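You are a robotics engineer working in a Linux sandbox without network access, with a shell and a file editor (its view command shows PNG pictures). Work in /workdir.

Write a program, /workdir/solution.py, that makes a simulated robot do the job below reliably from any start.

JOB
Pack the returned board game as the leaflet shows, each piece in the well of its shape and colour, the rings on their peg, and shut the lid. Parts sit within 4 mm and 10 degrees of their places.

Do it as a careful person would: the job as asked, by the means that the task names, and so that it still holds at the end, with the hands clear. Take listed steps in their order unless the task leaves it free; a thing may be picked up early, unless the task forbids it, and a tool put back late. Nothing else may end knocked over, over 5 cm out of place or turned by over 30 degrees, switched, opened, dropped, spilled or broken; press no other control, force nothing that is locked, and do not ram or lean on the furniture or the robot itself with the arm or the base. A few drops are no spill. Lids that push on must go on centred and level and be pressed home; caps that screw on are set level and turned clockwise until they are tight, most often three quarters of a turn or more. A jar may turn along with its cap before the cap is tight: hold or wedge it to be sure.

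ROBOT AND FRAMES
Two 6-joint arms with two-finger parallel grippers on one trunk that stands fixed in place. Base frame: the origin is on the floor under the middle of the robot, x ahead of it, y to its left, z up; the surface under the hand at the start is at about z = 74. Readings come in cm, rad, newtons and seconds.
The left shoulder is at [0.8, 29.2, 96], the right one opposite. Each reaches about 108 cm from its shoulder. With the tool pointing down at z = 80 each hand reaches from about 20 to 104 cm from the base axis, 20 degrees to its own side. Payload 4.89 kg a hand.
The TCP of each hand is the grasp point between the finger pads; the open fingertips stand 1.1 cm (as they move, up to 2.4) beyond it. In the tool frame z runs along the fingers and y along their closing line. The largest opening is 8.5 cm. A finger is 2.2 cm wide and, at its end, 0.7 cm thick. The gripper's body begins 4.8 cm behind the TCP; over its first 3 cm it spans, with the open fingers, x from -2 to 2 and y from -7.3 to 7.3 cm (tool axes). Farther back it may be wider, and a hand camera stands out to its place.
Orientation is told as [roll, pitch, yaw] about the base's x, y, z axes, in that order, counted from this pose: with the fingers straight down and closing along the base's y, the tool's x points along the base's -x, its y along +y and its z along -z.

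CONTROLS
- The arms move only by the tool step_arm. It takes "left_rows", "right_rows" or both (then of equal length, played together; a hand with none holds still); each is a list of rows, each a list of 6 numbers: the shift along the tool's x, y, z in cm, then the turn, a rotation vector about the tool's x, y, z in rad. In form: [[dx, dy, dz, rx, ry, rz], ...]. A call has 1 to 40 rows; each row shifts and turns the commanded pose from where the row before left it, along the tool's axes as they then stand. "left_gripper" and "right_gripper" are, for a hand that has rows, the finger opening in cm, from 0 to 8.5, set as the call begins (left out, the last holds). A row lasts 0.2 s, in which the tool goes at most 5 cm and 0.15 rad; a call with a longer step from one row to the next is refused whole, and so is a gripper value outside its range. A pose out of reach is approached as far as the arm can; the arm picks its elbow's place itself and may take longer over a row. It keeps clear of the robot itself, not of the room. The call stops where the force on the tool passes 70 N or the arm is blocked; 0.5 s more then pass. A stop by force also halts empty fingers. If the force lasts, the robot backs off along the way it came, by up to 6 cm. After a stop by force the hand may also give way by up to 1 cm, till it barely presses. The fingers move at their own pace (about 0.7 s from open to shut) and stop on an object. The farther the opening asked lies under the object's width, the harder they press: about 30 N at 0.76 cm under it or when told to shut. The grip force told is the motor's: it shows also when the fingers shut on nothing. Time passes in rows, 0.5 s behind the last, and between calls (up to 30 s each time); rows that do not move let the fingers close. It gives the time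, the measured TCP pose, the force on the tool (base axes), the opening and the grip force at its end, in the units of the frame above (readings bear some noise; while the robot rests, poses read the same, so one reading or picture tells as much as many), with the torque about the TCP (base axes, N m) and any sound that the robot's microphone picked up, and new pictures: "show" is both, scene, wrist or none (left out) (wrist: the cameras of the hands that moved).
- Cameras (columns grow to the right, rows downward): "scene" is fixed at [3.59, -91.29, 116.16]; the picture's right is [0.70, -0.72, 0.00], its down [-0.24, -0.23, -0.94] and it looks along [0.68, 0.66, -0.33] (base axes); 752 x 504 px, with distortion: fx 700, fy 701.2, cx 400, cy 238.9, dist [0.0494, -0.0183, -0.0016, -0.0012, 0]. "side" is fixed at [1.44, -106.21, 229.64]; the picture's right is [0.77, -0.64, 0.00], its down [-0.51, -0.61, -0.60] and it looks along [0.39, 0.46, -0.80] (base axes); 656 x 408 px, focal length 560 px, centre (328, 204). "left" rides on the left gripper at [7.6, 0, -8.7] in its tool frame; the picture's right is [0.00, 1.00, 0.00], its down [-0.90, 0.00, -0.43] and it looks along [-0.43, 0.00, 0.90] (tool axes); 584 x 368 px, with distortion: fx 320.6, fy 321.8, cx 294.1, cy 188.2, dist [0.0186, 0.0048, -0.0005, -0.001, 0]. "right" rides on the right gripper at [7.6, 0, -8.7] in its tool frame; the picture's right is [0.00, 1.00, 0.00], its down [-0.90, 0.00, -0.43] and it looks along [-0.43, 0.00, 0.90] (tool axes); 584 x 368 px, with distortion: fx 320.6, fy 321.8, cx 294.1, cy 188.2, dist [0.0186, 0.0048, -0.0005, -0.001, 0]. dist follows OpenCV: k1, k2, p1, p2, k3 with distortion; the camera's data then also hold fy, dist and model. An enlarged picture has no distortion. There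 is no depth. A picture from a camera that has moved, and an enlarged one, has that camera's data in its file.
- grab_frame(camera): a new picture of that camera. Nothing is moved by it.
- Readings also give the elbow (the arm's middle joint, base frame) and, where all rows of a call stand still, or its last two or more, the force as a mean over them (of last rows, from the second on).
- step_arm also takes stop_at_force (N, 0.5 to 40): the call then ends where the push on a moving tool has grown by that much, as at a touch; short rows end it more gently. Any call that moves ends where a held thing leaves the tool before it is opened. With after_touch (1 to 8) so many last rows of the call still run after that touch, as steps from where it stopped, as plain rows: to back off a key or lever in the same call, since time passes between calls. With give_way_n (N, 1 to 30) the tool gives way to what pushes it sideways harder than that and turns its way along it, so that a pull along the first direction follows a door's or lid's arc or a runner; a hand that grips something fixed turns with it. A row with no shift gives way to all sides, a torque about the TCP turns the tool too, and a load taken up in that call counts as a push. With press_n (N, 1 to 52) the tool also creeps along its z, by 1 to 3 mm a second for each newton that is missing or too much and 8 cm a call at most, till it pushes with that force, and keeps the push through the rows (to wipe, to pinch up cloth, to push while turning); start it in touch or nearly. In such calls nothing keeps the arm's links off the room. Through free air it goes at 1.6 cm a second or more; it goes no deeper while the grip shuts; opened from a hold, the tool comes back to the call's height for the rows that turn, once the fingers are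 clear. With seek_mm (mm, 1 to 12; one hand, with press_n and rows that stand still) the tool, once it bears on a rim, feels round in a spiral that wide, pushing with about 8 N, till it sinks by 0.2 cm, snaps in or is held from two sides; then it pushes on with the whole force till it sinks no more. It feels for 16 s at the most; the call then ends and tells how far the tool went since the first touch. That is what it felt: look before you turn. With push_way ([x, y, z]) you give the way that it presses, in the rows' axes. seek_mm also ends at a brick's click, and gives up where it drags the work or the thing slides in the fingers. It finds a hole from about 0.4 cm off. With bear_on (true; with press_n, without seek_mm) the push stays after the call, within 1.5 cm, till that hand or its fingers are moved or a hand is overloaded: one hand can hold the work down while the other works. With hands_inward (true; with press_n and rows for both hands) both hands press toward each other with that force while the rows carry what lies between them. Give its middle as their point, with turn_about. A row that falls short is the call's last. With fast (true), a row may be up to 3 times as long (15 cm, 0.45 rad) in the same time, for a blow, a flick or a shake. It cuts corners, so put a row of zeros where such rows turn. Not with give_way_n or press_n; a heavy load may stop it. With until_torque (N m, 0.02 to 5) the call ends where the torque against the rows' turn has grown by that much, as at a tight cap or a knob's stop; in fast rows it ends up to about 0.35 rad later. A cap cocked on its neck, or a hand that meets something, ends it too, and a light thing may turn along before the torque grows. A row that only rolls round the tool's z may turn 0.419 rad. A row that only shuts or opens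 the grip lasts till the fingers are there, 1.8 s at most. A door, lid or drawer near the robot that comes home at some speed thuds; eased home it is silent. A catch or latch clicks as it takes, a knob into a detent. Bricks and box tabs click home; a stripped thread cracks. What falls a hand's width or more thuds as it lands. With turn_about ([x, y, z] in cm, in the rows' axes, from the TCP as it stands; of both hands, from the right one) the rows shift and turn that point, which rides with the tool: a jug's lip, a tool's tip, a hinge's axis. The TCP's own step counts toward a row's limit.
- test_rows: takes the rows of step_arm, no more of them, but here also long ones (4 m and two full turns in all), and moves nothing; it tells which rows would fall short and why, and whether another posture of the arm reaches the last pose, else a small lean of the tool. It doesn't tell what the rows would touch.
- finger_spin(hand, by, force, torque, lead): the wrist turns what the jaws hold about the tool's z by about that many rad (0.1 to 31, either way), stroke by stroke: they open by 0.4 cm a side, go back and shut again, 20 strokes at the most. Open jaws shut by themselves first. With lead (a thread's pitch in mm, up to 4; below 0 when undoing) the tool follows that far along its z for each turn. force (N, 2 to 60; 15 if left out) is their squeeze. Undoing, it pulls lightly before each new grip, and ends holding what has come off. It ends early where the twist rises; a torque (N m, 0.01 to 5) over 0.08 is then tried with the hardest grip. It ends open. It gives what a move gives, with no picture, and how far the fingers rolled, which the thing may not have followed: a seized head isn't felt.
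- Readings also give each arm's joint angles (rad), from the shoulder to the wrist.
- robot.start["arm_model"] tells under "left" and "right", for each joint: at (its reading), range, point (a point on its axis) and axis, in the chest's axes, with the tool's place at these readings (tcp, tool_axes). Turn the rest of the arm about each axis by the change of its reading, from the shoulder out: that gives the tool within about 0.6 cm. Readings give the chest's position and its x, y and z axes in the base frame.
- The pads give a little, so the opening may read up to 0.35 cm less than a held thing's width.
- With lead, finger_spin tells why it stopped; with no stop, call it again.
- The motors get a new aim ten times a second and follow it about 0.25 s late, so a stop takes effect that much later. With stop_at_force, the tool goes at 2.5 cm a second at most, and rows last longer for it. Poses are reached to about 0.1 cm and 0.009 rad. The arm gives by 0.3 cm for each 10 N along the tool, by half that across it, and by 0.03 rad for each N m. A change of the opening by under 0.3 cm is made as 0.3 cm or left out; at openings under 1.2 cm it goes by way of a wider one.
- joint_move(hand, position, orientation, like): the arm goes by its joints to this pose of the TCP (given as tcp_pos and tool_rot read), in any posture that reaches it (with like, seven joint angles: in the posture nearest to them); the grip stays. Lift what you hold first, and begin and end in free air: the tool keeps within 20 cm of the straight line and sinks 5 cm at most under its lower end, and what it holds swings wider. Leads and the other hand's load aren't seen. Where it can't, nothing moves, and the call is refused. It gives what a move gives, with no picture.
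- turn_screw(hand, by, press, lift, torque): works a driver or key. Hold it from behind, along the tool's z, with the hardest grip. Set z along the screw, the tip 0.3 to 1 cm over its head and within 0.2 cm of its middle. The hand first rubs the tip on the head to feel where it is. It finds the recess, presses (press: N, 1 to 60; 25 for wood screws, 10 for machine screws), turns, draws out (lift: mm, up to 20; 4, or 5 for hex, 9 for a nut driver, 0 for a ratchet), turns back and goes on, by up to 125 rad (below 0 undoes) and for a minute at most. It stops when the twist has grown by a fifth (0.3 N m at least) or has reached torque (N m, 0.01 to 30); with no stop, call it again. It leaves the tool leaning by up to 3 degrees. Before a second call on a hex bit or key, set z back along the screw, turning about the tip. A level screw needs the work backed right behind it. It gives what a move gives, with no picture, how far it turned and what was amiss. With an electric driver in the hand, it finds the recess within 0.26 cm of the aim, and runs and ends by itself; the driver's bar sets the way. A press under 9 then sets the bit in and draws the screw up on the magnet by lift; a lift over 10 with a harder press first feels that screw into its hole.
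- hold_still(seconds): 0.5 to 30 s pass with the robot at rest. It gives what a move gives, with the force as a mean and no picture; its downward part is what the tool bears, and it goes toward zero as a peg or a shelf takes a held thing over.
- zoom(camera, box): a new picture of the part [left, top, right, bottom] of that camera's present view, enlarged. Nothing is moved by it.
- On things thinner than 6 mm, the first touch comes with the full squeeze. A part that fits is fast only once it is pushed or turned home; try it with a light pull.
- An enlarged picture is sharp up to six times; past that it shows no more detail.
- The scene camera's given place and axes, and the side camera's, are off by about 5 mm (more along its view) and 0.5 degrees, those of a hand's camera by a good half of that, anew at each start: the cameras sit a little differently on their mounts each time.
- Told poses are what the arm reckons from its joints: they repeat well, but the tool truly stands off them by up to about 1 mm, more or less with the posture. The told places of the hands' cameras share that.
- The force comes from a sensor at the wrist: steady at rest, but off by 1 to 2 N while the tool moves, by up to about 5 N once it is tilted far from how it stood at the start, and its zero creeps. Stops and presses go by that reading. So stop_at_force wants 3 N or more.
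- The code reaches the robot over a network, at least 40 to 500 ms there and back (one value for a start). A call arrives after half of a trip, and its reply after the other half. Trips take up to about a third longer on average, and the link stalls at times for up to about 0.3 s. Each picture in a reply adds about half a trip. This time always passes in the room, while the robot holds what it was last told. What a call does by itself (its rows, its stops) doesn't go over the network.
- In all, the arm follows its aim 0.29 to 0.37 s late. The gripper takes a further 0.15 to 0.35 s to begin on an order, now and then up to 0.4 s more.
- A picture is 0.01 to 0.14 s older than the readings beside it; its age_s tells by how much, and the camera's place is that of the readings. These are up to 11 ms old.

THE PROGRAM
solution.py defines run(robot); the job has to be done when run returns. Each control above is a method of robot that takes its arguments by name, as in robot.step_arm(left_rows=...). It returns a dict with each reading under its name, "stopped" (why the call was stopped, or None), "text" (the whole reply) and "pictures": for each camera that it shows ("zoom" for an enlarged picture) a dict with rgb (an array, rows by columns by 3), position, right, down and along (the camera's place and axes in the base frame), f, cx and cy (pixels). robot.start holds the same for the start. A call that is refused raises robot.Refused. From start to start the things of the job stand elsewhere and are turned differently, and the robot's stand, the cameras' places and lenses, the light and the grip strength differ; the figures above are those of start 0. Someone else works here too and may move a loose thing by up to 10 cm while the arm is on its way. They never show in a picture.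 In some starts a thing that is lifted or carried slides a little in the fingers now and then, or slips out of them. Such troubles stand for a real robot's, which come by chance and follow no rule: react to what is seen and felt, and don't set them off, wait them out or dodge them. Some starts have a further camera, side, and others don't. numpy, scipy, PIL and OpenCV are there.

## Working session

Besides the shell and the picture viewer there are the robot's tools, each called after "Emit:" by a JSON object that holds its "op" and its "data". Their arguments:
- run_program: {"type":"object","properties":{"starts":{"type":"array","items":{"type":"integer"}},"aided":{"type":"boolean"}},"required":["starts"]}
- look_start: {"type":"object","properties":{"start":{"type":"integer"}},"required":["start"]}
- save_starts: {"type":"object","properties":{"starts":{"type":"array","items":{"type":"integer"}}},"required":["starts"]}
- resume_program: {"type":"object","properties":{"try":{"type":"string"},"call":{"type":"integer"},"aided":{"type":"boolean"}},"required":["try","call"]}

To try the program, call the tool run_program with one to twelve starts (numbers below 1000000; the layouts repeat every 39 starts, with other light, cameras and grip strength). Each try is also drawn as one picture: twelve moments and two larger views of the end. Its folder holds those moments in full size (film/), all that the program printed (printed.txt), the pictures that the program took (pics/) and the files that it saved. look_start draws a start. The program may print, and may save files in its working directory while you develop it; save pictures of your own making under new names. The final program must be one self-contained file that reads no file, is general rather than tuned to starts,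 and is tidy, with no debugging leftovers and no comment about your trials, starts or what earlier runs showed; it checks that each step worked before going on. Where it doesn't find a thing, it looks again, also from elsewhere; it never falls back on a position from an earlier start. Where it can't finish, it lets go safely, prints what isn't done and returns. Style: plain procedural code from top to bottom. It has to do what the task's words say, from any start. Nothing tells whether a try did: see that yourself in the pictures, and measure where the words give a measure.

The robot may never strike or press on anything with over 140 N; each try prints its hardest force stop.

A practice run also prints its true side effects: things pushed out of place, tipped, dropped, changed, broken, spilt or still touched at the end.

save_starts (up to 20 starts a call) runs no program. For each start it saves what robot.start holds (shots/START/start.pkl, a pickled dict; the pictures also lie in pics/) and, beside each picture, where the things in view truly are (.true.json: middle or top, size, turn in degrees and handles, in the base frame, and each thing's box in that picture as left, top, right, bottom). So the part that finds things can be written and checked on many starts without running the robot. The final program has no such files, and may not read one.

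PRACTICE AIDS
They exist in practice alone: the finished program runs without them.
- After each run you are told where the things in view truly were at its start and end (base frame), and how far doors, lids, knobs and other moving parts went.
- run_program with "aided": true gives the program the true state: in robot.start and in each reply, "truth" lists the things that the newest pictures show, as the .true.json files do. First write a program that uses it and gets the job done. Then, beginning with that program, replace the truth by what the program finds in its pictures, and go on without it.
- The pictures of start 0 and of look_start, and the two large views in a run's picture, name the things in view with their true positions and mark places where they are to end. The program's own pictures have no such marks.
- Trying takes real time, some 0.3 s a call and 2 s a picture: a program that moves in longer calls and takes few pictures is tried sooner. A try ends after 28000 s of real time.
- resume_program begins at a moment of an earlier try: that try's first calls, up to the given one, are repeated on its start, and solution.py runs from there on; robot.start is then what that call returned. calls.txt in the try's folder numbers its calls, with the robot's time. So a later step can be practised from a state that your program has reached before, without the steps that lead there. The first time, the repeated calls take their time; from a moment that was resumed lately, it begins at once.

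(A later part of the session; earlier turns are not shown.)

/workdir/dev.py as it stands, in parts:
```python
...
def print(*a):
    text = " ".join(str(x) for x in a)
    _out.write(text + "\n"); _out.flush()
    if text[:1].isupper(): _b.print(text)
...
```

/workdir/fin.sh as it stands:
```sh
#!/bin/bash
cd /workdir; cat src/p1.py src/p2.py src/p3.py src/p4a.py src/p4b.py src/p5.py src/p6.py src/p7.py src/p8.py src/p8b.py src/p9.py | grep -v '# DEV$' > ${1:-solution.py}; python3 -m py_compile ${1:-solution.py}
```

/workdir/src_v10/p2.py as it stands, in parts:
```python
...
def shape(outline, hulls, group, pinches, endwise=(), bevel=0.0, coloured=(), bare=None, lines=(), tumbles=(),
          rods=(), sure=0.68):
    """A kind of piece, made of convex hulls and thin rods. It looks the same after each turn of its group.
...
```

View /workdir/v/a.png

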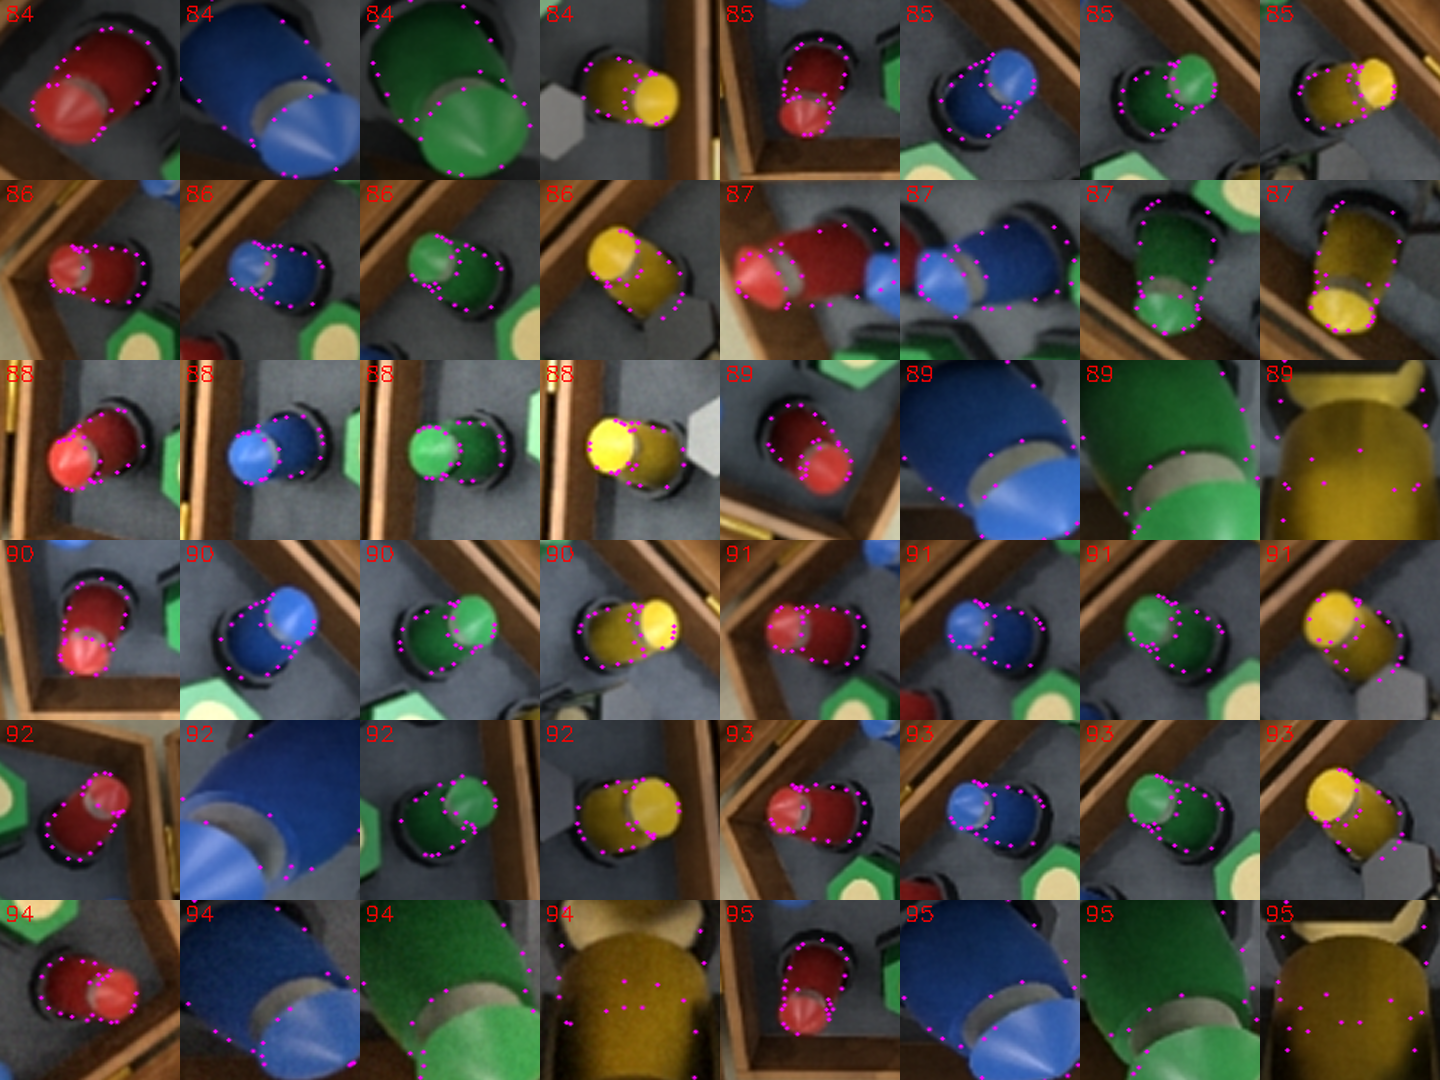

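View /workdir/runs/036_start87/film.png

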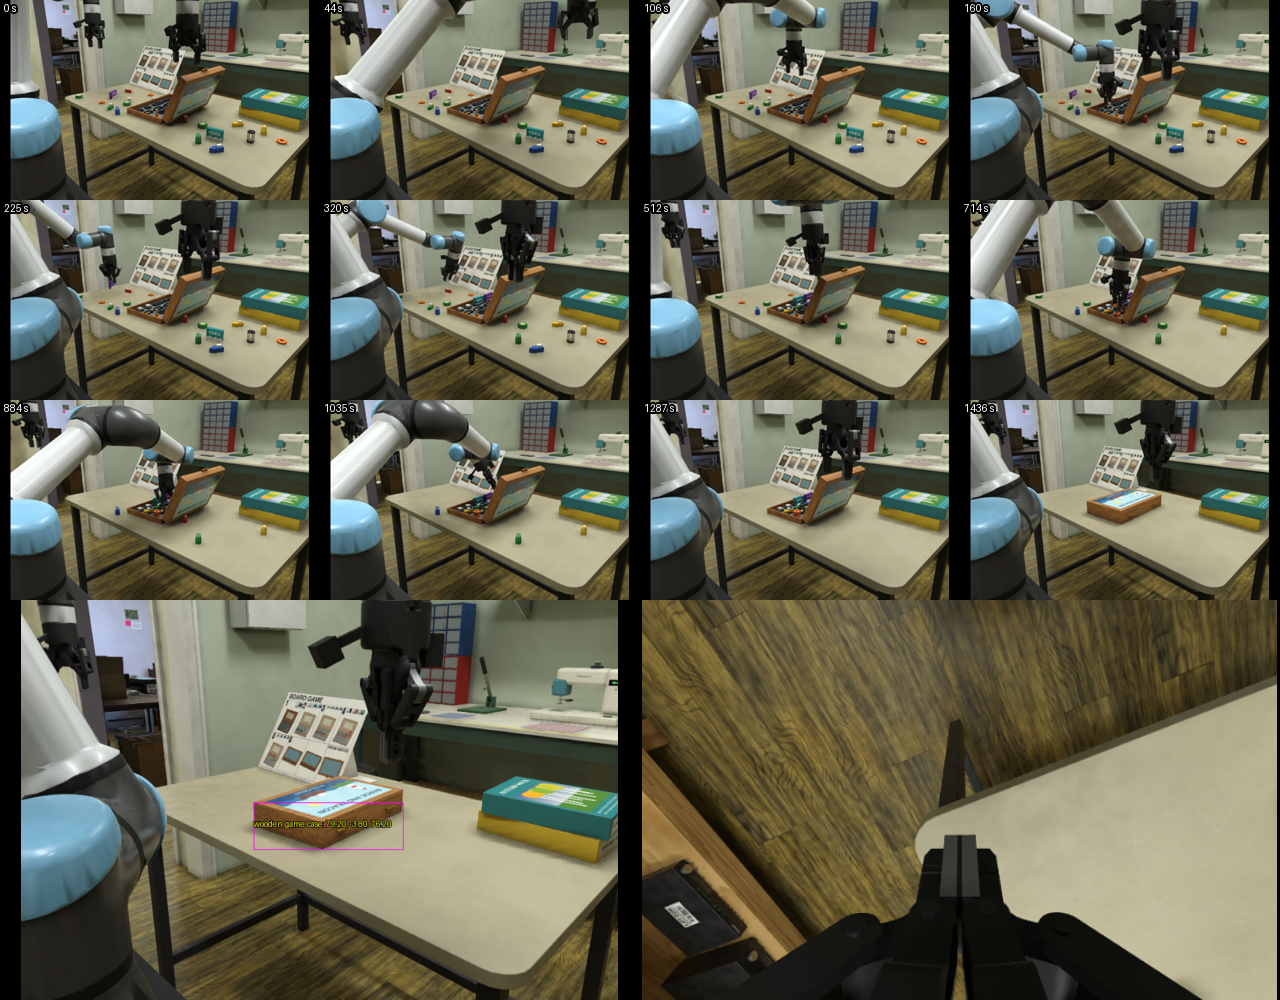

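```bash
cd /workdir && export OMP_NUM_THREADS=1 && ls runs/036_start87/film; cat runs/036_start87/printed.txt | tail -20; python3 - <<'E'
import cv2,glob,numpy as np,re
a=cv2.imread(sorted(glob.glob('runs/036_start87/film/*'))[-1]); print(a.shape)
L=open('runs/036_start90/dev.txt').read().splitlines()
print("\n".join(L[-40:]))
h,w=a.shape[:2]
c=cv2.resize(a[int(.4*h):int(.7*h),int(.33*w):int(.7*w)],None,fx=5,fy=5,interpolation=cv2.INTER_CUBIC)
cv2.imwrite('v/b.png',c)
E
cat see.py; cat src/p9.py
```

```text
00_0s.png
01_44s.png
02_106s.png
03_160s.png
04_225s.png
05_320s.png
06_512s.png
07_714s.png
08_884s.png
09_1035s.png
10_1287s.png
11_1436s.png
Took 1339 s real, 521 calls
(400, 640, 3)
   grip 0.84 [-0.   -0.01  0.  ]
  [picture at call 410, t 1036.2]
   load 0.79 0.79 [-0.    0.02  0.  ] [-0. -0. -0.]
   case 90 0.96 [-0.08  0.01] 0.96
  [picture at call 413, t 1041.2]
   load 0.82 0.84 [-0.    0.01  0.  ] [-0. -0. -0.]
   case 66 0.78 [-0.03 -0.02] 0.78
   entry [ 0.   -0.02  1.1 ]
   down stopped in row 11 [ 0.03 -0.06 -0.01] 0.01
  [picture at call 419, t 1052.5]
   case 83 0.97 [ 0.02 -0.02] 0.97
   seated 0.81 0.47 [-0.03 -0.08] beacon
  [picture at call 421, t 1058.5]
  [picture at call 424, t 1070.2]
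  [picture at call 427, t 1084.2]
   case 149 1.0 [0.09 0.03] 1.0
   case 109 1.0 [-0.02 -0.14] 1.0
   case 135 1.0 [0.11 0.06] 1.0
   seated 0.94 0.76 [-0.06  0.06] island
   seated 0.96 0.74 [-0.12 -0.06] island
   seated 0.97 0.72 [-0.09  0.14] island
   seated 0.8 0.68 [-0.05 -0.12] boat
   seated 0.98 0.44 [-0.12 -0.02] beacon
   seated 0.81 0.47 [-0.16 -0.1 ] beacon
   seated 0.93 0.7 [ 0.08 -0.06] card pack
   seated 1.02 0.76 [0.   0.02] die
   seated 0.84 0.46 [-0.03  0.14] beacon
   seated 0.91 0 [-0.07  0.02] ring
   seated 1.0 0.77 [-0.08  0.1 ] die
   seated 0.84 0.68 [-0.06 -0.12] boat
   seated 0.94 0.73 [-0.06 -0.16] boat
   seated 0.93 0.67 [0.15 0.14] card pack
   seated 0.83 0.67 [ 0.04 -0.11] boat
   seated 0.86 0.49 [-0.07 -0.1 ] beacon
   seated 0.68 0.33 [-0.02  0.02] sand timer
   lid right [ 1.   19.5   0.96 -0.35 -1.  ]
  [picture at call 432, t 1118.8]
   ajar 32 1.0
   gap 0.18736939860697532
Took 1051 s real, 444 calls
exec(open('off.py').read())
d=sys.argv[1]; ims=[]
for c in sys.argv[2:]:
    v=restore(d,int(c)); im=drawn(v) ; cv2.putText(im,c,(5,25),0,1,(0,0,255),2); ims.append(im)
mont(ims,'v/a.png',2 if len(ims)<5 else 3,(700 if len(ims)<5 else 520) if len(ims)>1 else None)
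# ---------------------------------------------------------------- the job

def check_case():
    """Look into the case from several sides, and make sure of every piece in it."""
    views = close_views(apply(state["case"], (0, 0, 5)), apply(state["case"], prism(grown(INNER, -3), 3)), 3)
    for view in views:
        follow_case(view)
    for piece in [piece for piece in state["pieces"] if piece["place"]]:
        covered = any(norm(middle_of(known) - middle_of(piece) - UP) < 0.5 for known in state["pieces"])
        marks = piece_marks(piece["kind"], covers(piece))
        if not covered and sum(len(marks(view, piece["pose"])) for view in views) > 25:
            check_seat(piece, views)


def look_closer(place):
    pieces = loose(place)
    for piece in pieces:
        examine_again(piece)
    if any(over_case(middle_of(piece)) for piece in pieces):
        check_case()
    return bool(pieces)


def look_in_case(place):
    return not loose(place) and any(examine(place["kind"], place["colour"], apply(state["case"], (x, 0, 0)))
                                    for x in (-8, 8))


def look_everywhere(place):
    if loose(place):
        return False
    state["unseen"][:] = True
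    state["last seen"].setdefault(place["colour"], state["case"][:3, 3])
    return True


def pack(place):
    """Bring a piece into this place. Where none is found or none can be brought, try the remedies in turn."""
    print(place["colour"], place["kind"], state["reading"]["time_s"]) if not filled(place) else 0  # DEV
    remedies = 2 * [draw_case, clear_behind, look_closer, dig_out, dig_out, set_aside, nudge, dig_out, set_aside, nudge,
                    dig_out, look_in_case, look_everywhere]
    for state["tries"] in range(24):
        if state["case lost"]:
            seek_case()
        if filled(place) or not remedies:
            break
        first = places_for(place)[0]
        piece, plan = best_plan(first) if search(first) else (None, None)
        if plan and take(piece, plan):
            deliver(plan, first)
        if state["blocked"]:
            state["blocked"], done = False, list(filter(filled, PLACES))
            check_case()
            for earlier in done:
                pack(earlier)
        if not plan:  # DEV
            print("   no plan", [(piece["pose"][:2, 3].round(), round(piece["score"], 2)) for piece in loose(place)])  # DEV
        while not plan and remedies and not remedies.pop(0)(first):
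            pass


def run(robot):
    state.update(robot=robot, reading=robot.start, pieces=[], scenery=[], tint={}, lid=np.radians(115), tries=0,
                 load=dict.fromkeys(HANDS), blocked=False, dice=np.random.default_rng(0))
    state.update({"mount": {hand: told_mount(hand) for hand in HANDS}, "lid holders": {}, "last seen": {},
                  "case lost": False})
    if not survey():
        print("Not done: the case was not found.")
        return
    print(len(state["pieces"]), "pieces")  # DEV
    for _ in range(3):
        for place in PLACES:
            pack(place)
        check_case()
        if all(map(filled, PLACES)):
            break
    missing = [place for place in PLACES if not filled(place)]
    for place in missing:
        print(f"Not done: the {place['colour']} {place['kind']} is not in its place.")
    if missing or not shut_lid():
        print("Not done: the lid is not shut.")
    for hand in HANDS:
        go(hand, home(hand))
```

View /workdir/v/b.png

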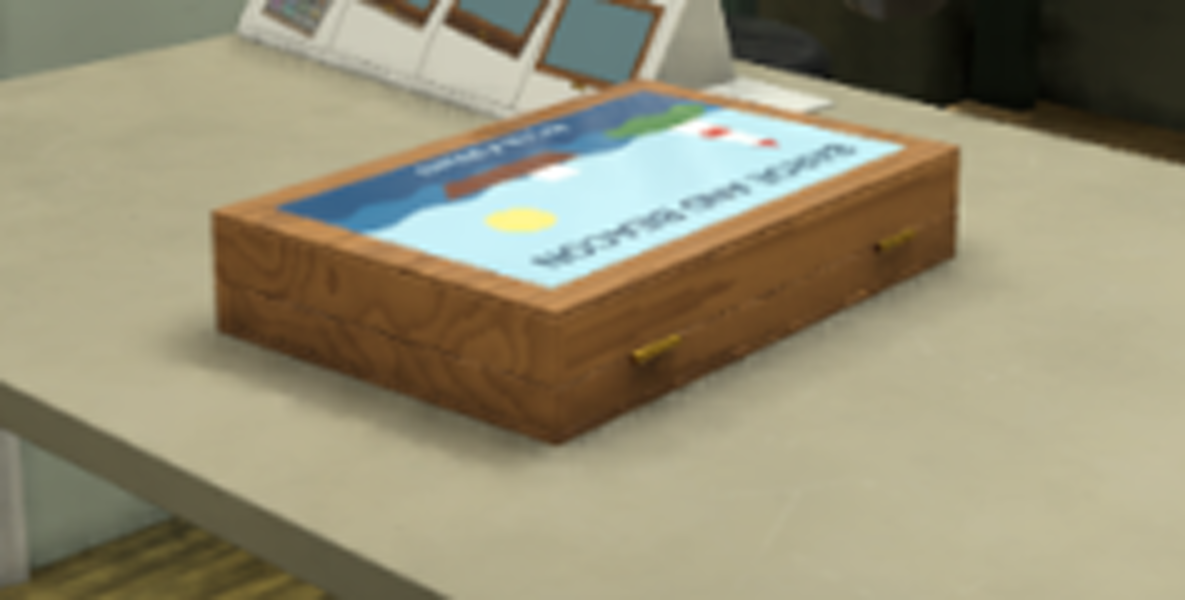

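```bash
cd /workdir && export OMP_NUM_THREADS=1 && python3 see.py 036_start90 421 424 427 2>&1 | tail -3; ls runs/036_start90/pics | tail -14; grep -n "PLACES" src/p2.py; sed -n 1,140p src/p2.py; ls v | head -50
```

```text
463_right.json
463_right.png
467_right.json
467_right.png
473_right.json
473_right.png
475_right.json
475_right.png
478_right.json
478_right.png
481_right.json
481_right.png
487_right.json
487_right.png
63:PLACES = [{"kind": kind, "colour": colour, "pose": pose(place)} for kind, colour, place in (
72:         for place in PLACES if place["kind"] != "ring"]
# ---------------------------------------------------------------- the game

def shape(outline, hulls, group, pinches, endwise=(), bevel=0.0, coloured=(), bare=None, lines=(), tumbles=(),
          rods=(), sure=0.68):
    """A kind of piece, made of convex hulls and thin rods. It looks the same after each turn of its group.

    A pinch is the bearing of the closing line in degrees, the width, the point to take the piece by, how far
    below that point the pads reach, and a cost. Endwise are pinches from foot to top: a width and a point.
    Coloured are the parts that may show as one patch of its colour, and bare is the space in which it has none.
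    Lines are drawn on its top. Tumbles are the rolls, in degrees, by which it may come to lie.
    Sure is the share of its edges that must show in its well for it to count as seen there.
    """
    corners, bodies = np.vstack(hulls), [solid(hull) for hull in [*hulls, *rods]]
    middle = UP * corners[:, 2].max() / 2
    turns = [pose(middle, turn) @ pose(-middle) for turn in Rotation.create_group(group).as_rotvec()]
    skin = np.vstack([skin_of(hull) for hull in [*hulls, *rods]])
    skin = skin[np.min([outside(body, skin[:, :3] + 0.05 * skin[:, 3:]) for body in bodies], 0) > 0]
    return {"outline": outline, "bodies": bodies, "whole": solid(corners), "middle": middle, "turns": turns,
            "ways": sum(T[2, 2] > 0.9 for T in turns), "edges": np.vstack([edges_of(hull, 0.3) for hull in hulls]),
            "fine edges": np.vstack([edges_of(hull, 0.3) for hull in [*hulls, *rods]]),
            "skin": skin, "bare": np.zeros(len(skin), bool) if bare is None else outside(solid(bare), skin[:, :3]) < 0,
            "pinches": [(pose(turn=np.radians(bearing) * UP)[:3, 0], *more) for bearing, *more in pinches]
            + [(UP, width, point, 0.6, 3) for width, point in endwise],
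            "bevel": bevel, "coloured": [corners, *coloured], "lines": lines, "tumbles": tumbles, "sure": sure}


PACK, DIE, ISLAND, TIMER = rectangle(6.4, 1.6), rectangle(1.9, 1.9), polygon(6, 2.1), polygon(6, 1.4)
BOAT = np.array([[-2.6, -1], [0.9, -1], [2.6, 0], [0.9, 1], [-2.6, 1]])
CABIN = rectangle(1.7, 1.2) - [1.15, 0]
SHAPES = {
    "die": shape(DIE, [prism(DIE, 0, 1.9)], "O",
                 [(a, 2.59 if a % 90 else 1.9, (0, 0, 1.6), 0.62, 3 if a % 90 else 0) for a in range(0, 180, 45)],
                 bevel=0.12, coloured=[prism(DIE, 1.9)], sure=0.85),
    "card pack": shape(PACK, [prism(PACK, 0, 4.3)], "C2",
                       [(90, 1.6, (x, 0, 3.4), 1.1, abs(x) / 3) for x in (0, -1.8, 1.8)]
                       + [(0, 6.4, (0, 0, 3.4), 1.1, 1.5)], endwise=[(4.3, (x, 0, 2.15)) for x in (0, -1.8, 1.8)],
                       bevel=0.07, coloured=[prism(PACK, 2.5, 4.3)], bare=prism(rectangle(6.38, 2), 0.01, 1.2),
                       tumbles=[90]),
    "boat": shape(BOAT, [prism(BOAT, 0, 1.8), prism(CABIN, 1.8, 2.6)], "C1",
                  [(90, 2.0, (-0.6, 0, 1.55), 0.6, 0), (0, 5.1, (0, 0, 1.55), 0.6, 3)],
                  endwise=[(1.8, (1.0, 0, 0.9)), (2.6, (-1.15, 0, 1.3))],
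                  bevel=0.1, coloured=[prism(BOAT, 0, 1.8)], bare=prism(BOAT, 1.81, 3), tumbles=[90, -90, 180]),
    "sand timer": shape(TIMER, [prism(TIMER, 0, 0.5), prism(TIMER, 3.9, 4.4)], "D6",
                        [(a, 2.42, (0, 0, 3.9), 1.2, 0) for a in (30, 90, 150)]
                        + [(a, 2.75, (0, 0, 3.9), 1.2, 3) for a in (0, 60, 120)], endwise=[(4.4, (0, 0, 2.2))],
                        bevel=0.05, coloured=[prism(TIMER, 4.2, 4.4)], bare=prism(TIMER, 0.49, 3.91), tumbles=[90],
                        rods=[prism(polygon(8, 0.12) + corner, 0.5, 3.9) for corner in polygon(6, 1.17)], sure=0.5),
    "ring": shape(polygon(24, 1.75), [lathe((1.0, 0), (1.76, 0.24), (1.76, 0.74), (1.0, 1.0))], "D24",
                  [(a, 3.5, (0, 0, 0.55), 0.37, 0) for a in range(0, 180, 15)], endwise=[(1.0, (0, 0, 0.5))],
                  bare=prism(polygon(12, 0.68), -1, 2), lines=line_of(polygon(24, 0.68), 0.95, 1)),
    "island": shape(ISLAND, [prism(ISLAND, 0, 1.8)], "C6",
                    [(a, 3.64 if a % 60 else 4.17, (0, 0, 1.55), 0.6, 0 if a % 60 else 3) for a in range(0, 180, 30)],
                    endwise=[(1.8, (0, 0, 0.9))], bevel=0.1, bare=prism(polygon(12, 1.1), 1, 2),
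                    lines=line_of(polygon(24, 1.1), 1.8, 1), tumbles=[90, 180]),
    "beacon": shape(polygon(12, 1.2), [lathe((1.15, 0), (1.15, 1.95), (0.92, 2.85)), lathe((0.96, 3.45), (0.05, 4.2))],
                    "C24", [(a, 2.3, (0, 0, 1.7), 0.72, 0) for a in range(0, 180, 15)], endwise=[(4.2, (0, 0, 2.1))],
                    tumbles=[90]),
}

FLOOR, RIM, WALL, PEG_TOP = 0.6, 1.4, 2.7, 4.4
PEG = np.array([11.6, 4.0])
FLEET = ("red", "blue", "green", "yellow")
PLACES = [{"kind": kind, "colour": colour, "pose": pose(place)} for kind, colour, place in (
    [("die", "white", (x, -7.2, FLOOR)) for x in (5.8, 11.5)]
    + [("card pack", colour, (x, -7.2, FLOOR)) for colour, x in (("purple", -11.0), ("teal", -2.2))]
    + [("boat", colour, (7.7 * n - 11.53, -2.2, FLOOR)) for n, colour in enumerate(FLEET)]
    + [("sand timer", "black", (6.4, 2.8, FLOOR))]
    + [("ring", "orange", (*PEG, FLOOR + n)) for n in range(3)]
    + [("island", "green", (x, 2.8, FLOOR)) for x in (-11.8, -5.2, 1.4)]
    + [("beacon", colour, (6.0 * n - 11.8, 7.6, FLOOR)) for n, colour in enumerate(FLEET)])]
WELLS = [(place["colour"], SHAPES[place["kind"]]["outline"] + place["pose"][:2, 3])
         for place in PLACES if place["kind"] != "ring"]

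OUTER, INNER = rectangle(33.2, 22.2), rectangle(32.1, 21.1)
WALLS = [solid(prism([OUTER[n - 1], OUTER[n], INNER[n], INNER[n - 1]], 0, WALL)) for n in range(4)]
POST = solid(prism(polygon(12, 0.6) + PEG, FLOOR, PEG_TOP))
TRAY = [solid(prism(OUTER, 0, FLOOR))] + [solid(prism(grown(outline, 0.45), FLOOR, RIM)) for _, outline in WELLS]

HINGE = pose((0, 11.4, WALL))
LID_TOP = 3.5
LID = prism(OUTER - [0, 11.4], 0, LID_TOP)
LID_BODIES = [solid(LID), solid(prism(rectangle(3.8, 1.4) - [0, 23.1], 0.7, 1.3))]

# The leaflet's stand with some room round it, from the middle of its foot.
LEAFLET = solid([[x, y, z] for x, z in ((-1.5, 0), (14, 28), (19, 28), (19, 0)) for y in (-22.5, 22.5)])


def stack(room):
    """The two boxes that lie on each other, with this much room round them."""
    box = prism(rectangle(20 + 2 * room, 27 + 2 * room), 0, 5 + room)
    return [box + 5 * UP, apply(pose((0, 0.4, 0), -0.09 * UP), box)]


state = {}


def lid_pose(angle):
    return state["case"] @ HINGE @ pose(turn=(-angle, 0, 0))


def body_of(piece):
    return placed(SHAPES[piece["kind"]]["whole"], piece["pose"])


def upright(T):
    return T[2, 2] > 0.9


def standing(piece):
    """Whether the piece stands upright on the table."""
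    return piece["pose"][2, 2] > 0.999 and abs(piece["pose"][2, 3] - TABLE) < 0.05


def foot(piece, T):
    """The height of the piece's lowest point in this pose."""
    return apply(T, SHAPES[piece["kind"]]["whole"]["corners"])[:, 2].min()


def middle_of(piece):
    return apply(piece["pose"], SHAPES[piece["kind"]]["middle"])


def over_case(points, beyond=0.0):
    return (abs(apply(inv(state["case"]), points)[..., :2]) < OUTER[2] + beyond).all(-1)


def lid_bodies():
    return [placed(body, lid_pose(state["lid"])) for body in LID_BODIES]


def case_bodies(parts):
    return [placed(body, state["case"]) for body in parts]


def things(without=None):
    """What stands on the table, apart from the case's tray and lid."""
    return (state["scenery"] + case_bodies(WALLS + [POST])
            + [body_of(piece) for piece in state["pieces"] if piece is not without])


a.png
b.png
c.png
```

View /workdir/v/a.png

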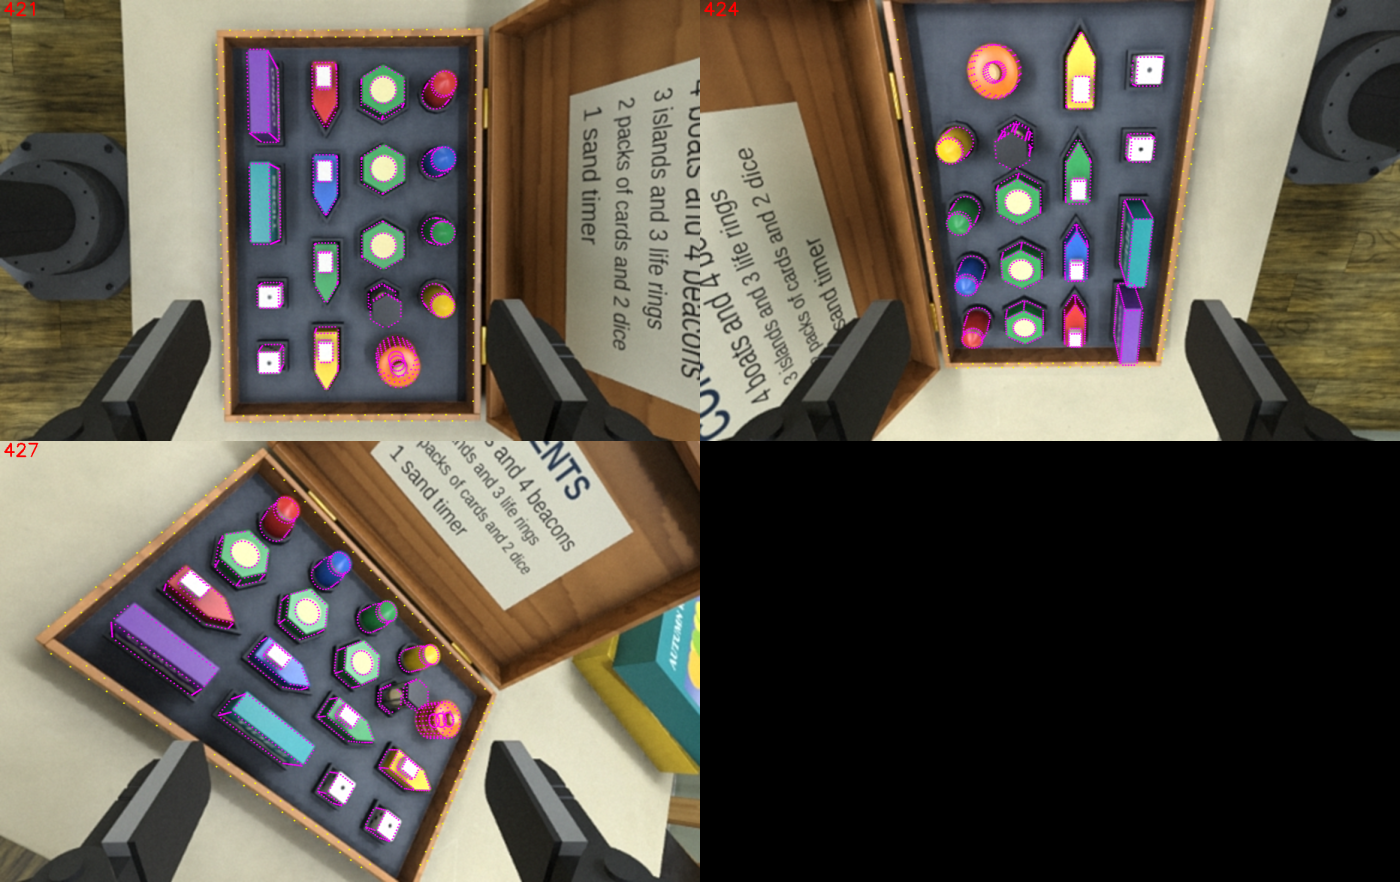

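```bash
cd /workdir && ls pics start0/pics | head -40; ls runs | awk -F_ '{print $1}' | uniq -c
```

```text
pics:

start0/pics:
000_left.json
000_left.png
000_right.json
000_right.png
000_scene.json
000_scene.png
000_side.json
000_side.png
      1 003
      1 004
      1 005
      1 006
      1 007
     12 008
      1 009
      1 010
      1 011
      1 012
      6 013
      8 014
      1 015
      8 016
     12 017
      1 018
     12 019
      1 020
      1 021
      1 022
     12 023
     12 024
     12 025
      1 026
      1 027
      5 028
      1 029
      1 030
      1 031
      1 032
     12 033
      8 034
     10 035
     12 036
```

```bash
cd /workdir && ls runs/*/pics/*zoom* 2>/dev/null | head -20; ls runs/003*/ runs/003*/pics | head -60; find . -iname "*leaf*" | head
```

```text
runs/003_start0/pics/002_zoom.json
runs/003_start0/pics/002_zoom.png
runs/003_start0/pics/003_zoom.json
runs/003_start0/pics/003_zoom.png
runs/003_start0/pics/004_zoom.json
runs/003_start0/pics/004_zoom.png
runs/003_start0/pics/008_zoom.json
runs/003_start0/pics/008_zoom.png
runs/004_start0/pics/002_zoom.json
runs/004_start0/pics/002_zoom.png
runs/004_start0/pics/003_zoom.json
runs/004_start0/pics/003_zoom.png
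runs/004_start0/pics/004_zoom.json
runs/004_start0/pics/004_zoom.png
runs/004_start0/pics/008_zoom.json
runs/004_start0/pics/008_zoom.png
runs/004_start0/pics/009_zoom.json
runs/004_start0/pics/009_zoom.png
runs/004_start0/pics/010_zoom.json
runs/004_start0/pics/010_zoom.png
runs/003_start0/:
calls.txt
film
film.png
out.pkl
pics
printed.txt
solution.py

runs/003_start0/pics:
000_left.json
000_left.png
000_right.json
000_right.png
000_scene.json
000_scene.png
000_side.json
000_side.png
001_left.json
001_left.png
002_zoom.json
002_zoom.png
003_zoom.json
003_zoom.png
004_zoom.json
004_zoom.png
007_right.json
007_right.png
008_zoom.json
008_zoom.png
```

```bash
cd /workdir && python3 - <<'E'
import cv2,glob,numpy as np
fs=['runs/004_start0/pics/002_zoom.png','runs/004_start0/pics/003_zoom.png','runs/004_start0/pics/004_zoom.png','runs/004_start0/pics/008_zoom.png']
ims=[cv2.imread(f) for f in fs]; print([i.shape for i in ims])
ims=[cv2.resize(i,(760,int(760*i.shape[0]/i.shape[1]))) for i in ims]
H=max(i.shape[0] for i in ims); ims=[cv2.copyMakeBorder(i,0,H-i.shape[0],0,0,0) for i in ims]
cv2.imwrite('v/b.png',np.vstack([np.hstack(ims[:2]),np.hstack(ims[2:])]))
E
```

```text
[(372, 584, 3), (372, 584, 3), (372, 584, 3), (372, 584, 3)]
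```

View /workdir/v/b.png

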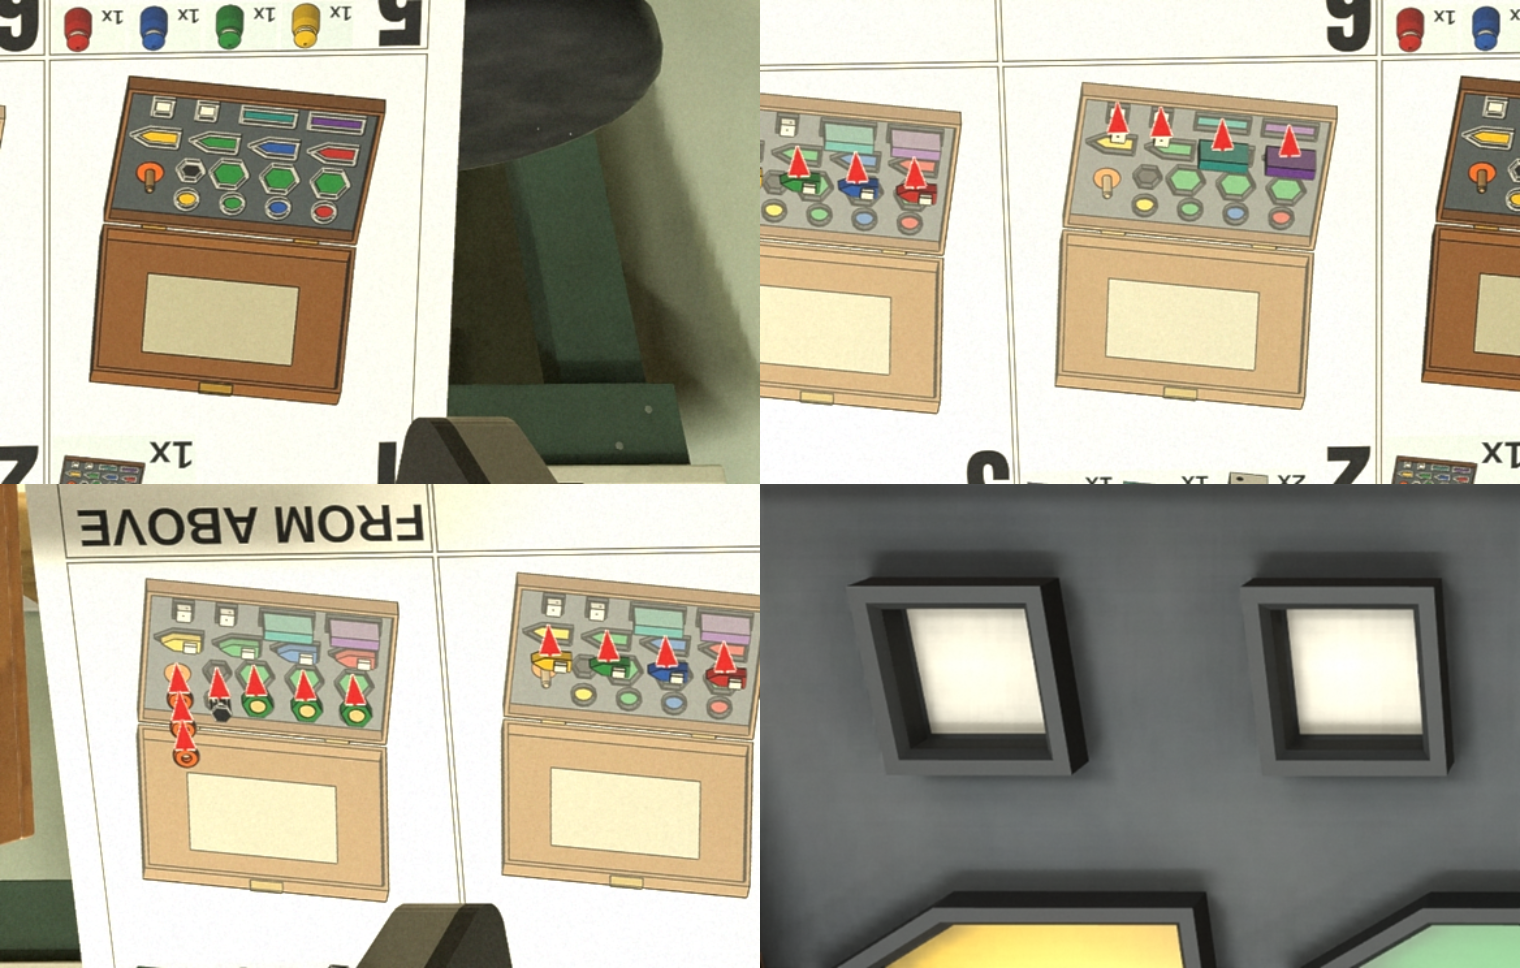

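```bash
cd /workdir && ./fin.sh && python3 lint.py solution.py; wc solution.py; sed -n 1,175p solution.py
```

```text
UNDEFINED play_rows refusal
2196 lines
  2195  13845 107122 solution.py
"""Pack the board game in the leaflet's order and shut the lid.

Lengths are in cm. A pose is a 4 x 4 matrix. The case's frame lies in the middle of its underside,
with x along the hinge and y toward it; a piece's frame lies in the middle of its foot.
"""
import functools
import itertools

import cv2
import numpy as np
from numpy.linalg import inv, norm
from scipy.ndimage import uniform_filter
from scipy.sparse.csgraph import dijkstra
from scipy.spatial import ConvexHull
from scipy.spatial.transform import Rotation


# ---------------------------------------------------------------- geometry

HANDS = ("left", "right")
UP = np.array([0.0, 0.0, 1.0])
TABLE = 74.0


def pose(place=(0, 0, 0), turn=(0, 0, 0)):
    T = np.eye(4)
    T[:3, :3] = Rotation.from_rotvec(turn).as_matrix()
    T[:3, 3] = place
    return T


def frame(y, z, place):
    T = np.eye(4)
    T[:3] = np.stack([np.cross(y, z), y, z, place], 1)
    return T


def shifted(T, by):
    return pose(by) @ T


def apply(T, points):
    return np.asarray(points, float) @ T[:3, :3].T + T[:3, 3]


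def unit(v):
    return v / np.maximum(norm(v, axis=-1, keepdims=True), 1e-9)


def wrap(angle, period=2 * np.pi):
    return (angle + period / 2) % period - period / 2


def yaw_of(T):
    return np.arctan2(T[1, 0], T[0, 0])


def turn_of(T):
    return Rotation.from_matrix(T[:3, :3]).as_rotvec()


def apart(A, B):
    """The distance and the angle between two poses."""
    return norm(A[:3, 3] - B[:3, 3]), norm(turn_of(inv(A) @ B))


def grid(*axes):
    return np.stack(np.meshgrid(*axes, indexing="ij"), -1).reshape(-1, len(axes)).astype(float)


def polygon(corners, radius):
    t = np.arange(corners) * 2 * np.pi / corners
    return radius * np.stack([np.cos(t), np.sin(t)], 1)


def rectangle(length, width):
    return np.array([[-1, -1], [1, -1], [1, 1], [-1, 1]]) * [length / 2, width / 2]


def grown(outline, by):
    normals = unit(np.roll(outline, -1, 0) - outline) @ [[0, -1], [1, 0]]
    last = np.roll(normals, 1, 0)
    return outline + by * (normals + last) / (1 + (normals * last).sum(1))[:, None]


def prism(outline, *levels):
    return np.array([[x, y, z] for z in levels for x, y in outline], float)


def lathe(*profile):
    return np.vstack([prism(polygon(24, r), z) for r, z in profile])


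def solid(corners):
    """A convex body, as its corners and its bounding planes. A big one also has planes across its edges."""
    hull = ConvexHull(corners)
    corners, planes = hull.points[hull.vertices], np.unique(hull.equations.round(5), axis=0)
    if np.ptp(corners, axis=0).max() > 20:
        ways = unit(np.delete(grid(*[(-1, 0, 1)] * 3), 13, 0))
        planes = np.vstack([planes, np.c_[ways, -(corners @ ways.T).max(0)]])
    return {"corners": corners, "planes": planes}


def placed(body, T):
    normals = body["planes"][:, :3] @ T[:3, :3].T
    return {"corners": apply(T, body["corners"]), "planes": np.c_[normals, body["planes"][:, 3] - normals @ T[:3, 3]]}


def outside(body, points):
    """How far the points lie outside the body, at least; below zero inside it."""
    return (points @ body["planes"][:, :3].T + body["planes"][:, 3]).max(-1)


def hidden(eye, points, bodies, slack=0.0):
    """Which points lie behind one of the bodies, each grown by slack, as seen from the eye."""
    rays = points - eye
    ways = unit(rays)
    result = np.zeros(len(points), bool)
    for body in bodies:
        middle = body["corners"].mean(0) - eye
        radius = norm(body["corners"] - eye - middle, axis=1).max() + 2 * abs(slack)
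        near = np.flatnonzero(middle @ middle - (ways @ middle) ** 2 < radius ** 2)
        if len(near):
            rate = rays[near] @ body["planes"][:, :3].T
            rate = np.where(abs(rate) < 1e-9, 1e-9, rate)
            cut = (slack - body["planes"][:, :3] @ eye - body["planes"][:, 3]) / rate
            enter = np.where(rate < 0, cut, 0).max(1)
            result[near] |= enter < np.where(rate > 0, cut, 1).min(1).clip(max=1)
    return result


def edges_of(corners, step):
    """Points along a convex body's edges. A row holds the point, the edge's way and both faces' normals."""
    hull = ConvexHull(corners)
    rows = []
    for i, triangle in enumerate(hull.simplices):
        for k, j in enumerate(hull.neighbors[i]):
            first, second = hull.equations[[i, j], :3]
            if j > i and first @ second < 0.9999:
                a, b = hull.points[np.delete(triangle, k)]
                count = max(1, int(norm(b - a) / step))
                rows += [np.r_[a + (b - a) * (n + 1) / (count + 1), unit(b - a), first, second] for n in range(count)]
    return np.array(rows)


def skin_of(corners, patch=0.15):
    """Points on a convex body's surface, one for each patch of this area. A row holds the point and the normal."""
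    hull = ConvexHull(corners)
    a, b, c = triangles = hull.points[hull.simplices.T]
    faces = np.searchsorted(np.cumsum(norm(np.cross(b - a, c - a), axis=1) / 2), np.arange(patch / 2, hull.area, patch))
    shares = np.random.default_rng(0).dirichlet([1, 1, 1], len(faces)).T
    return np.c_[(triangles[:, faces] * shares[..., None]).sum(0), hull.equations[faces, :3]]


def line_of(outline, level, step):
    """Points along a level outline. A row holds the point and the line's way."""
    rows = []
    for a, b in zip(outline, np.roll(outline, -1, 0)):
        count = max(1, int(norm(b - a) / step))
        rows += [np.r_[a + (b - a) * (n + 1) / (count + 1), level, unit(b - a), 0] for n in range(count)]
    return np.array(rows)


# ---------------------------------------------------------------- the game

def shape(outline, hulls, group, pinches, endwise=(), bevel=0.0, coloured=(), bare=None, lines=(), tumbles=(),
          rods=(), sure=0.68):
    """A kind of piece, made of convex hulls and thin rods. It looks the same after each turn of its group.

    A pinch is the bearing of the closing line in degrees, the width, the point to take the piece by, how far
    below that point the pads reach, and a cost. Endwise are pinches from foot to top: a width and a point.
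    Coloured are the parts that may show as one patch of its colour, and bare is the space in which it has none.
    Lines are drawn on its top. Tumbles are the rolls, in degrees, by which it may come to lie.
    Sure is the share of its edges that must show in its well for it to count as seen there.
    """
```

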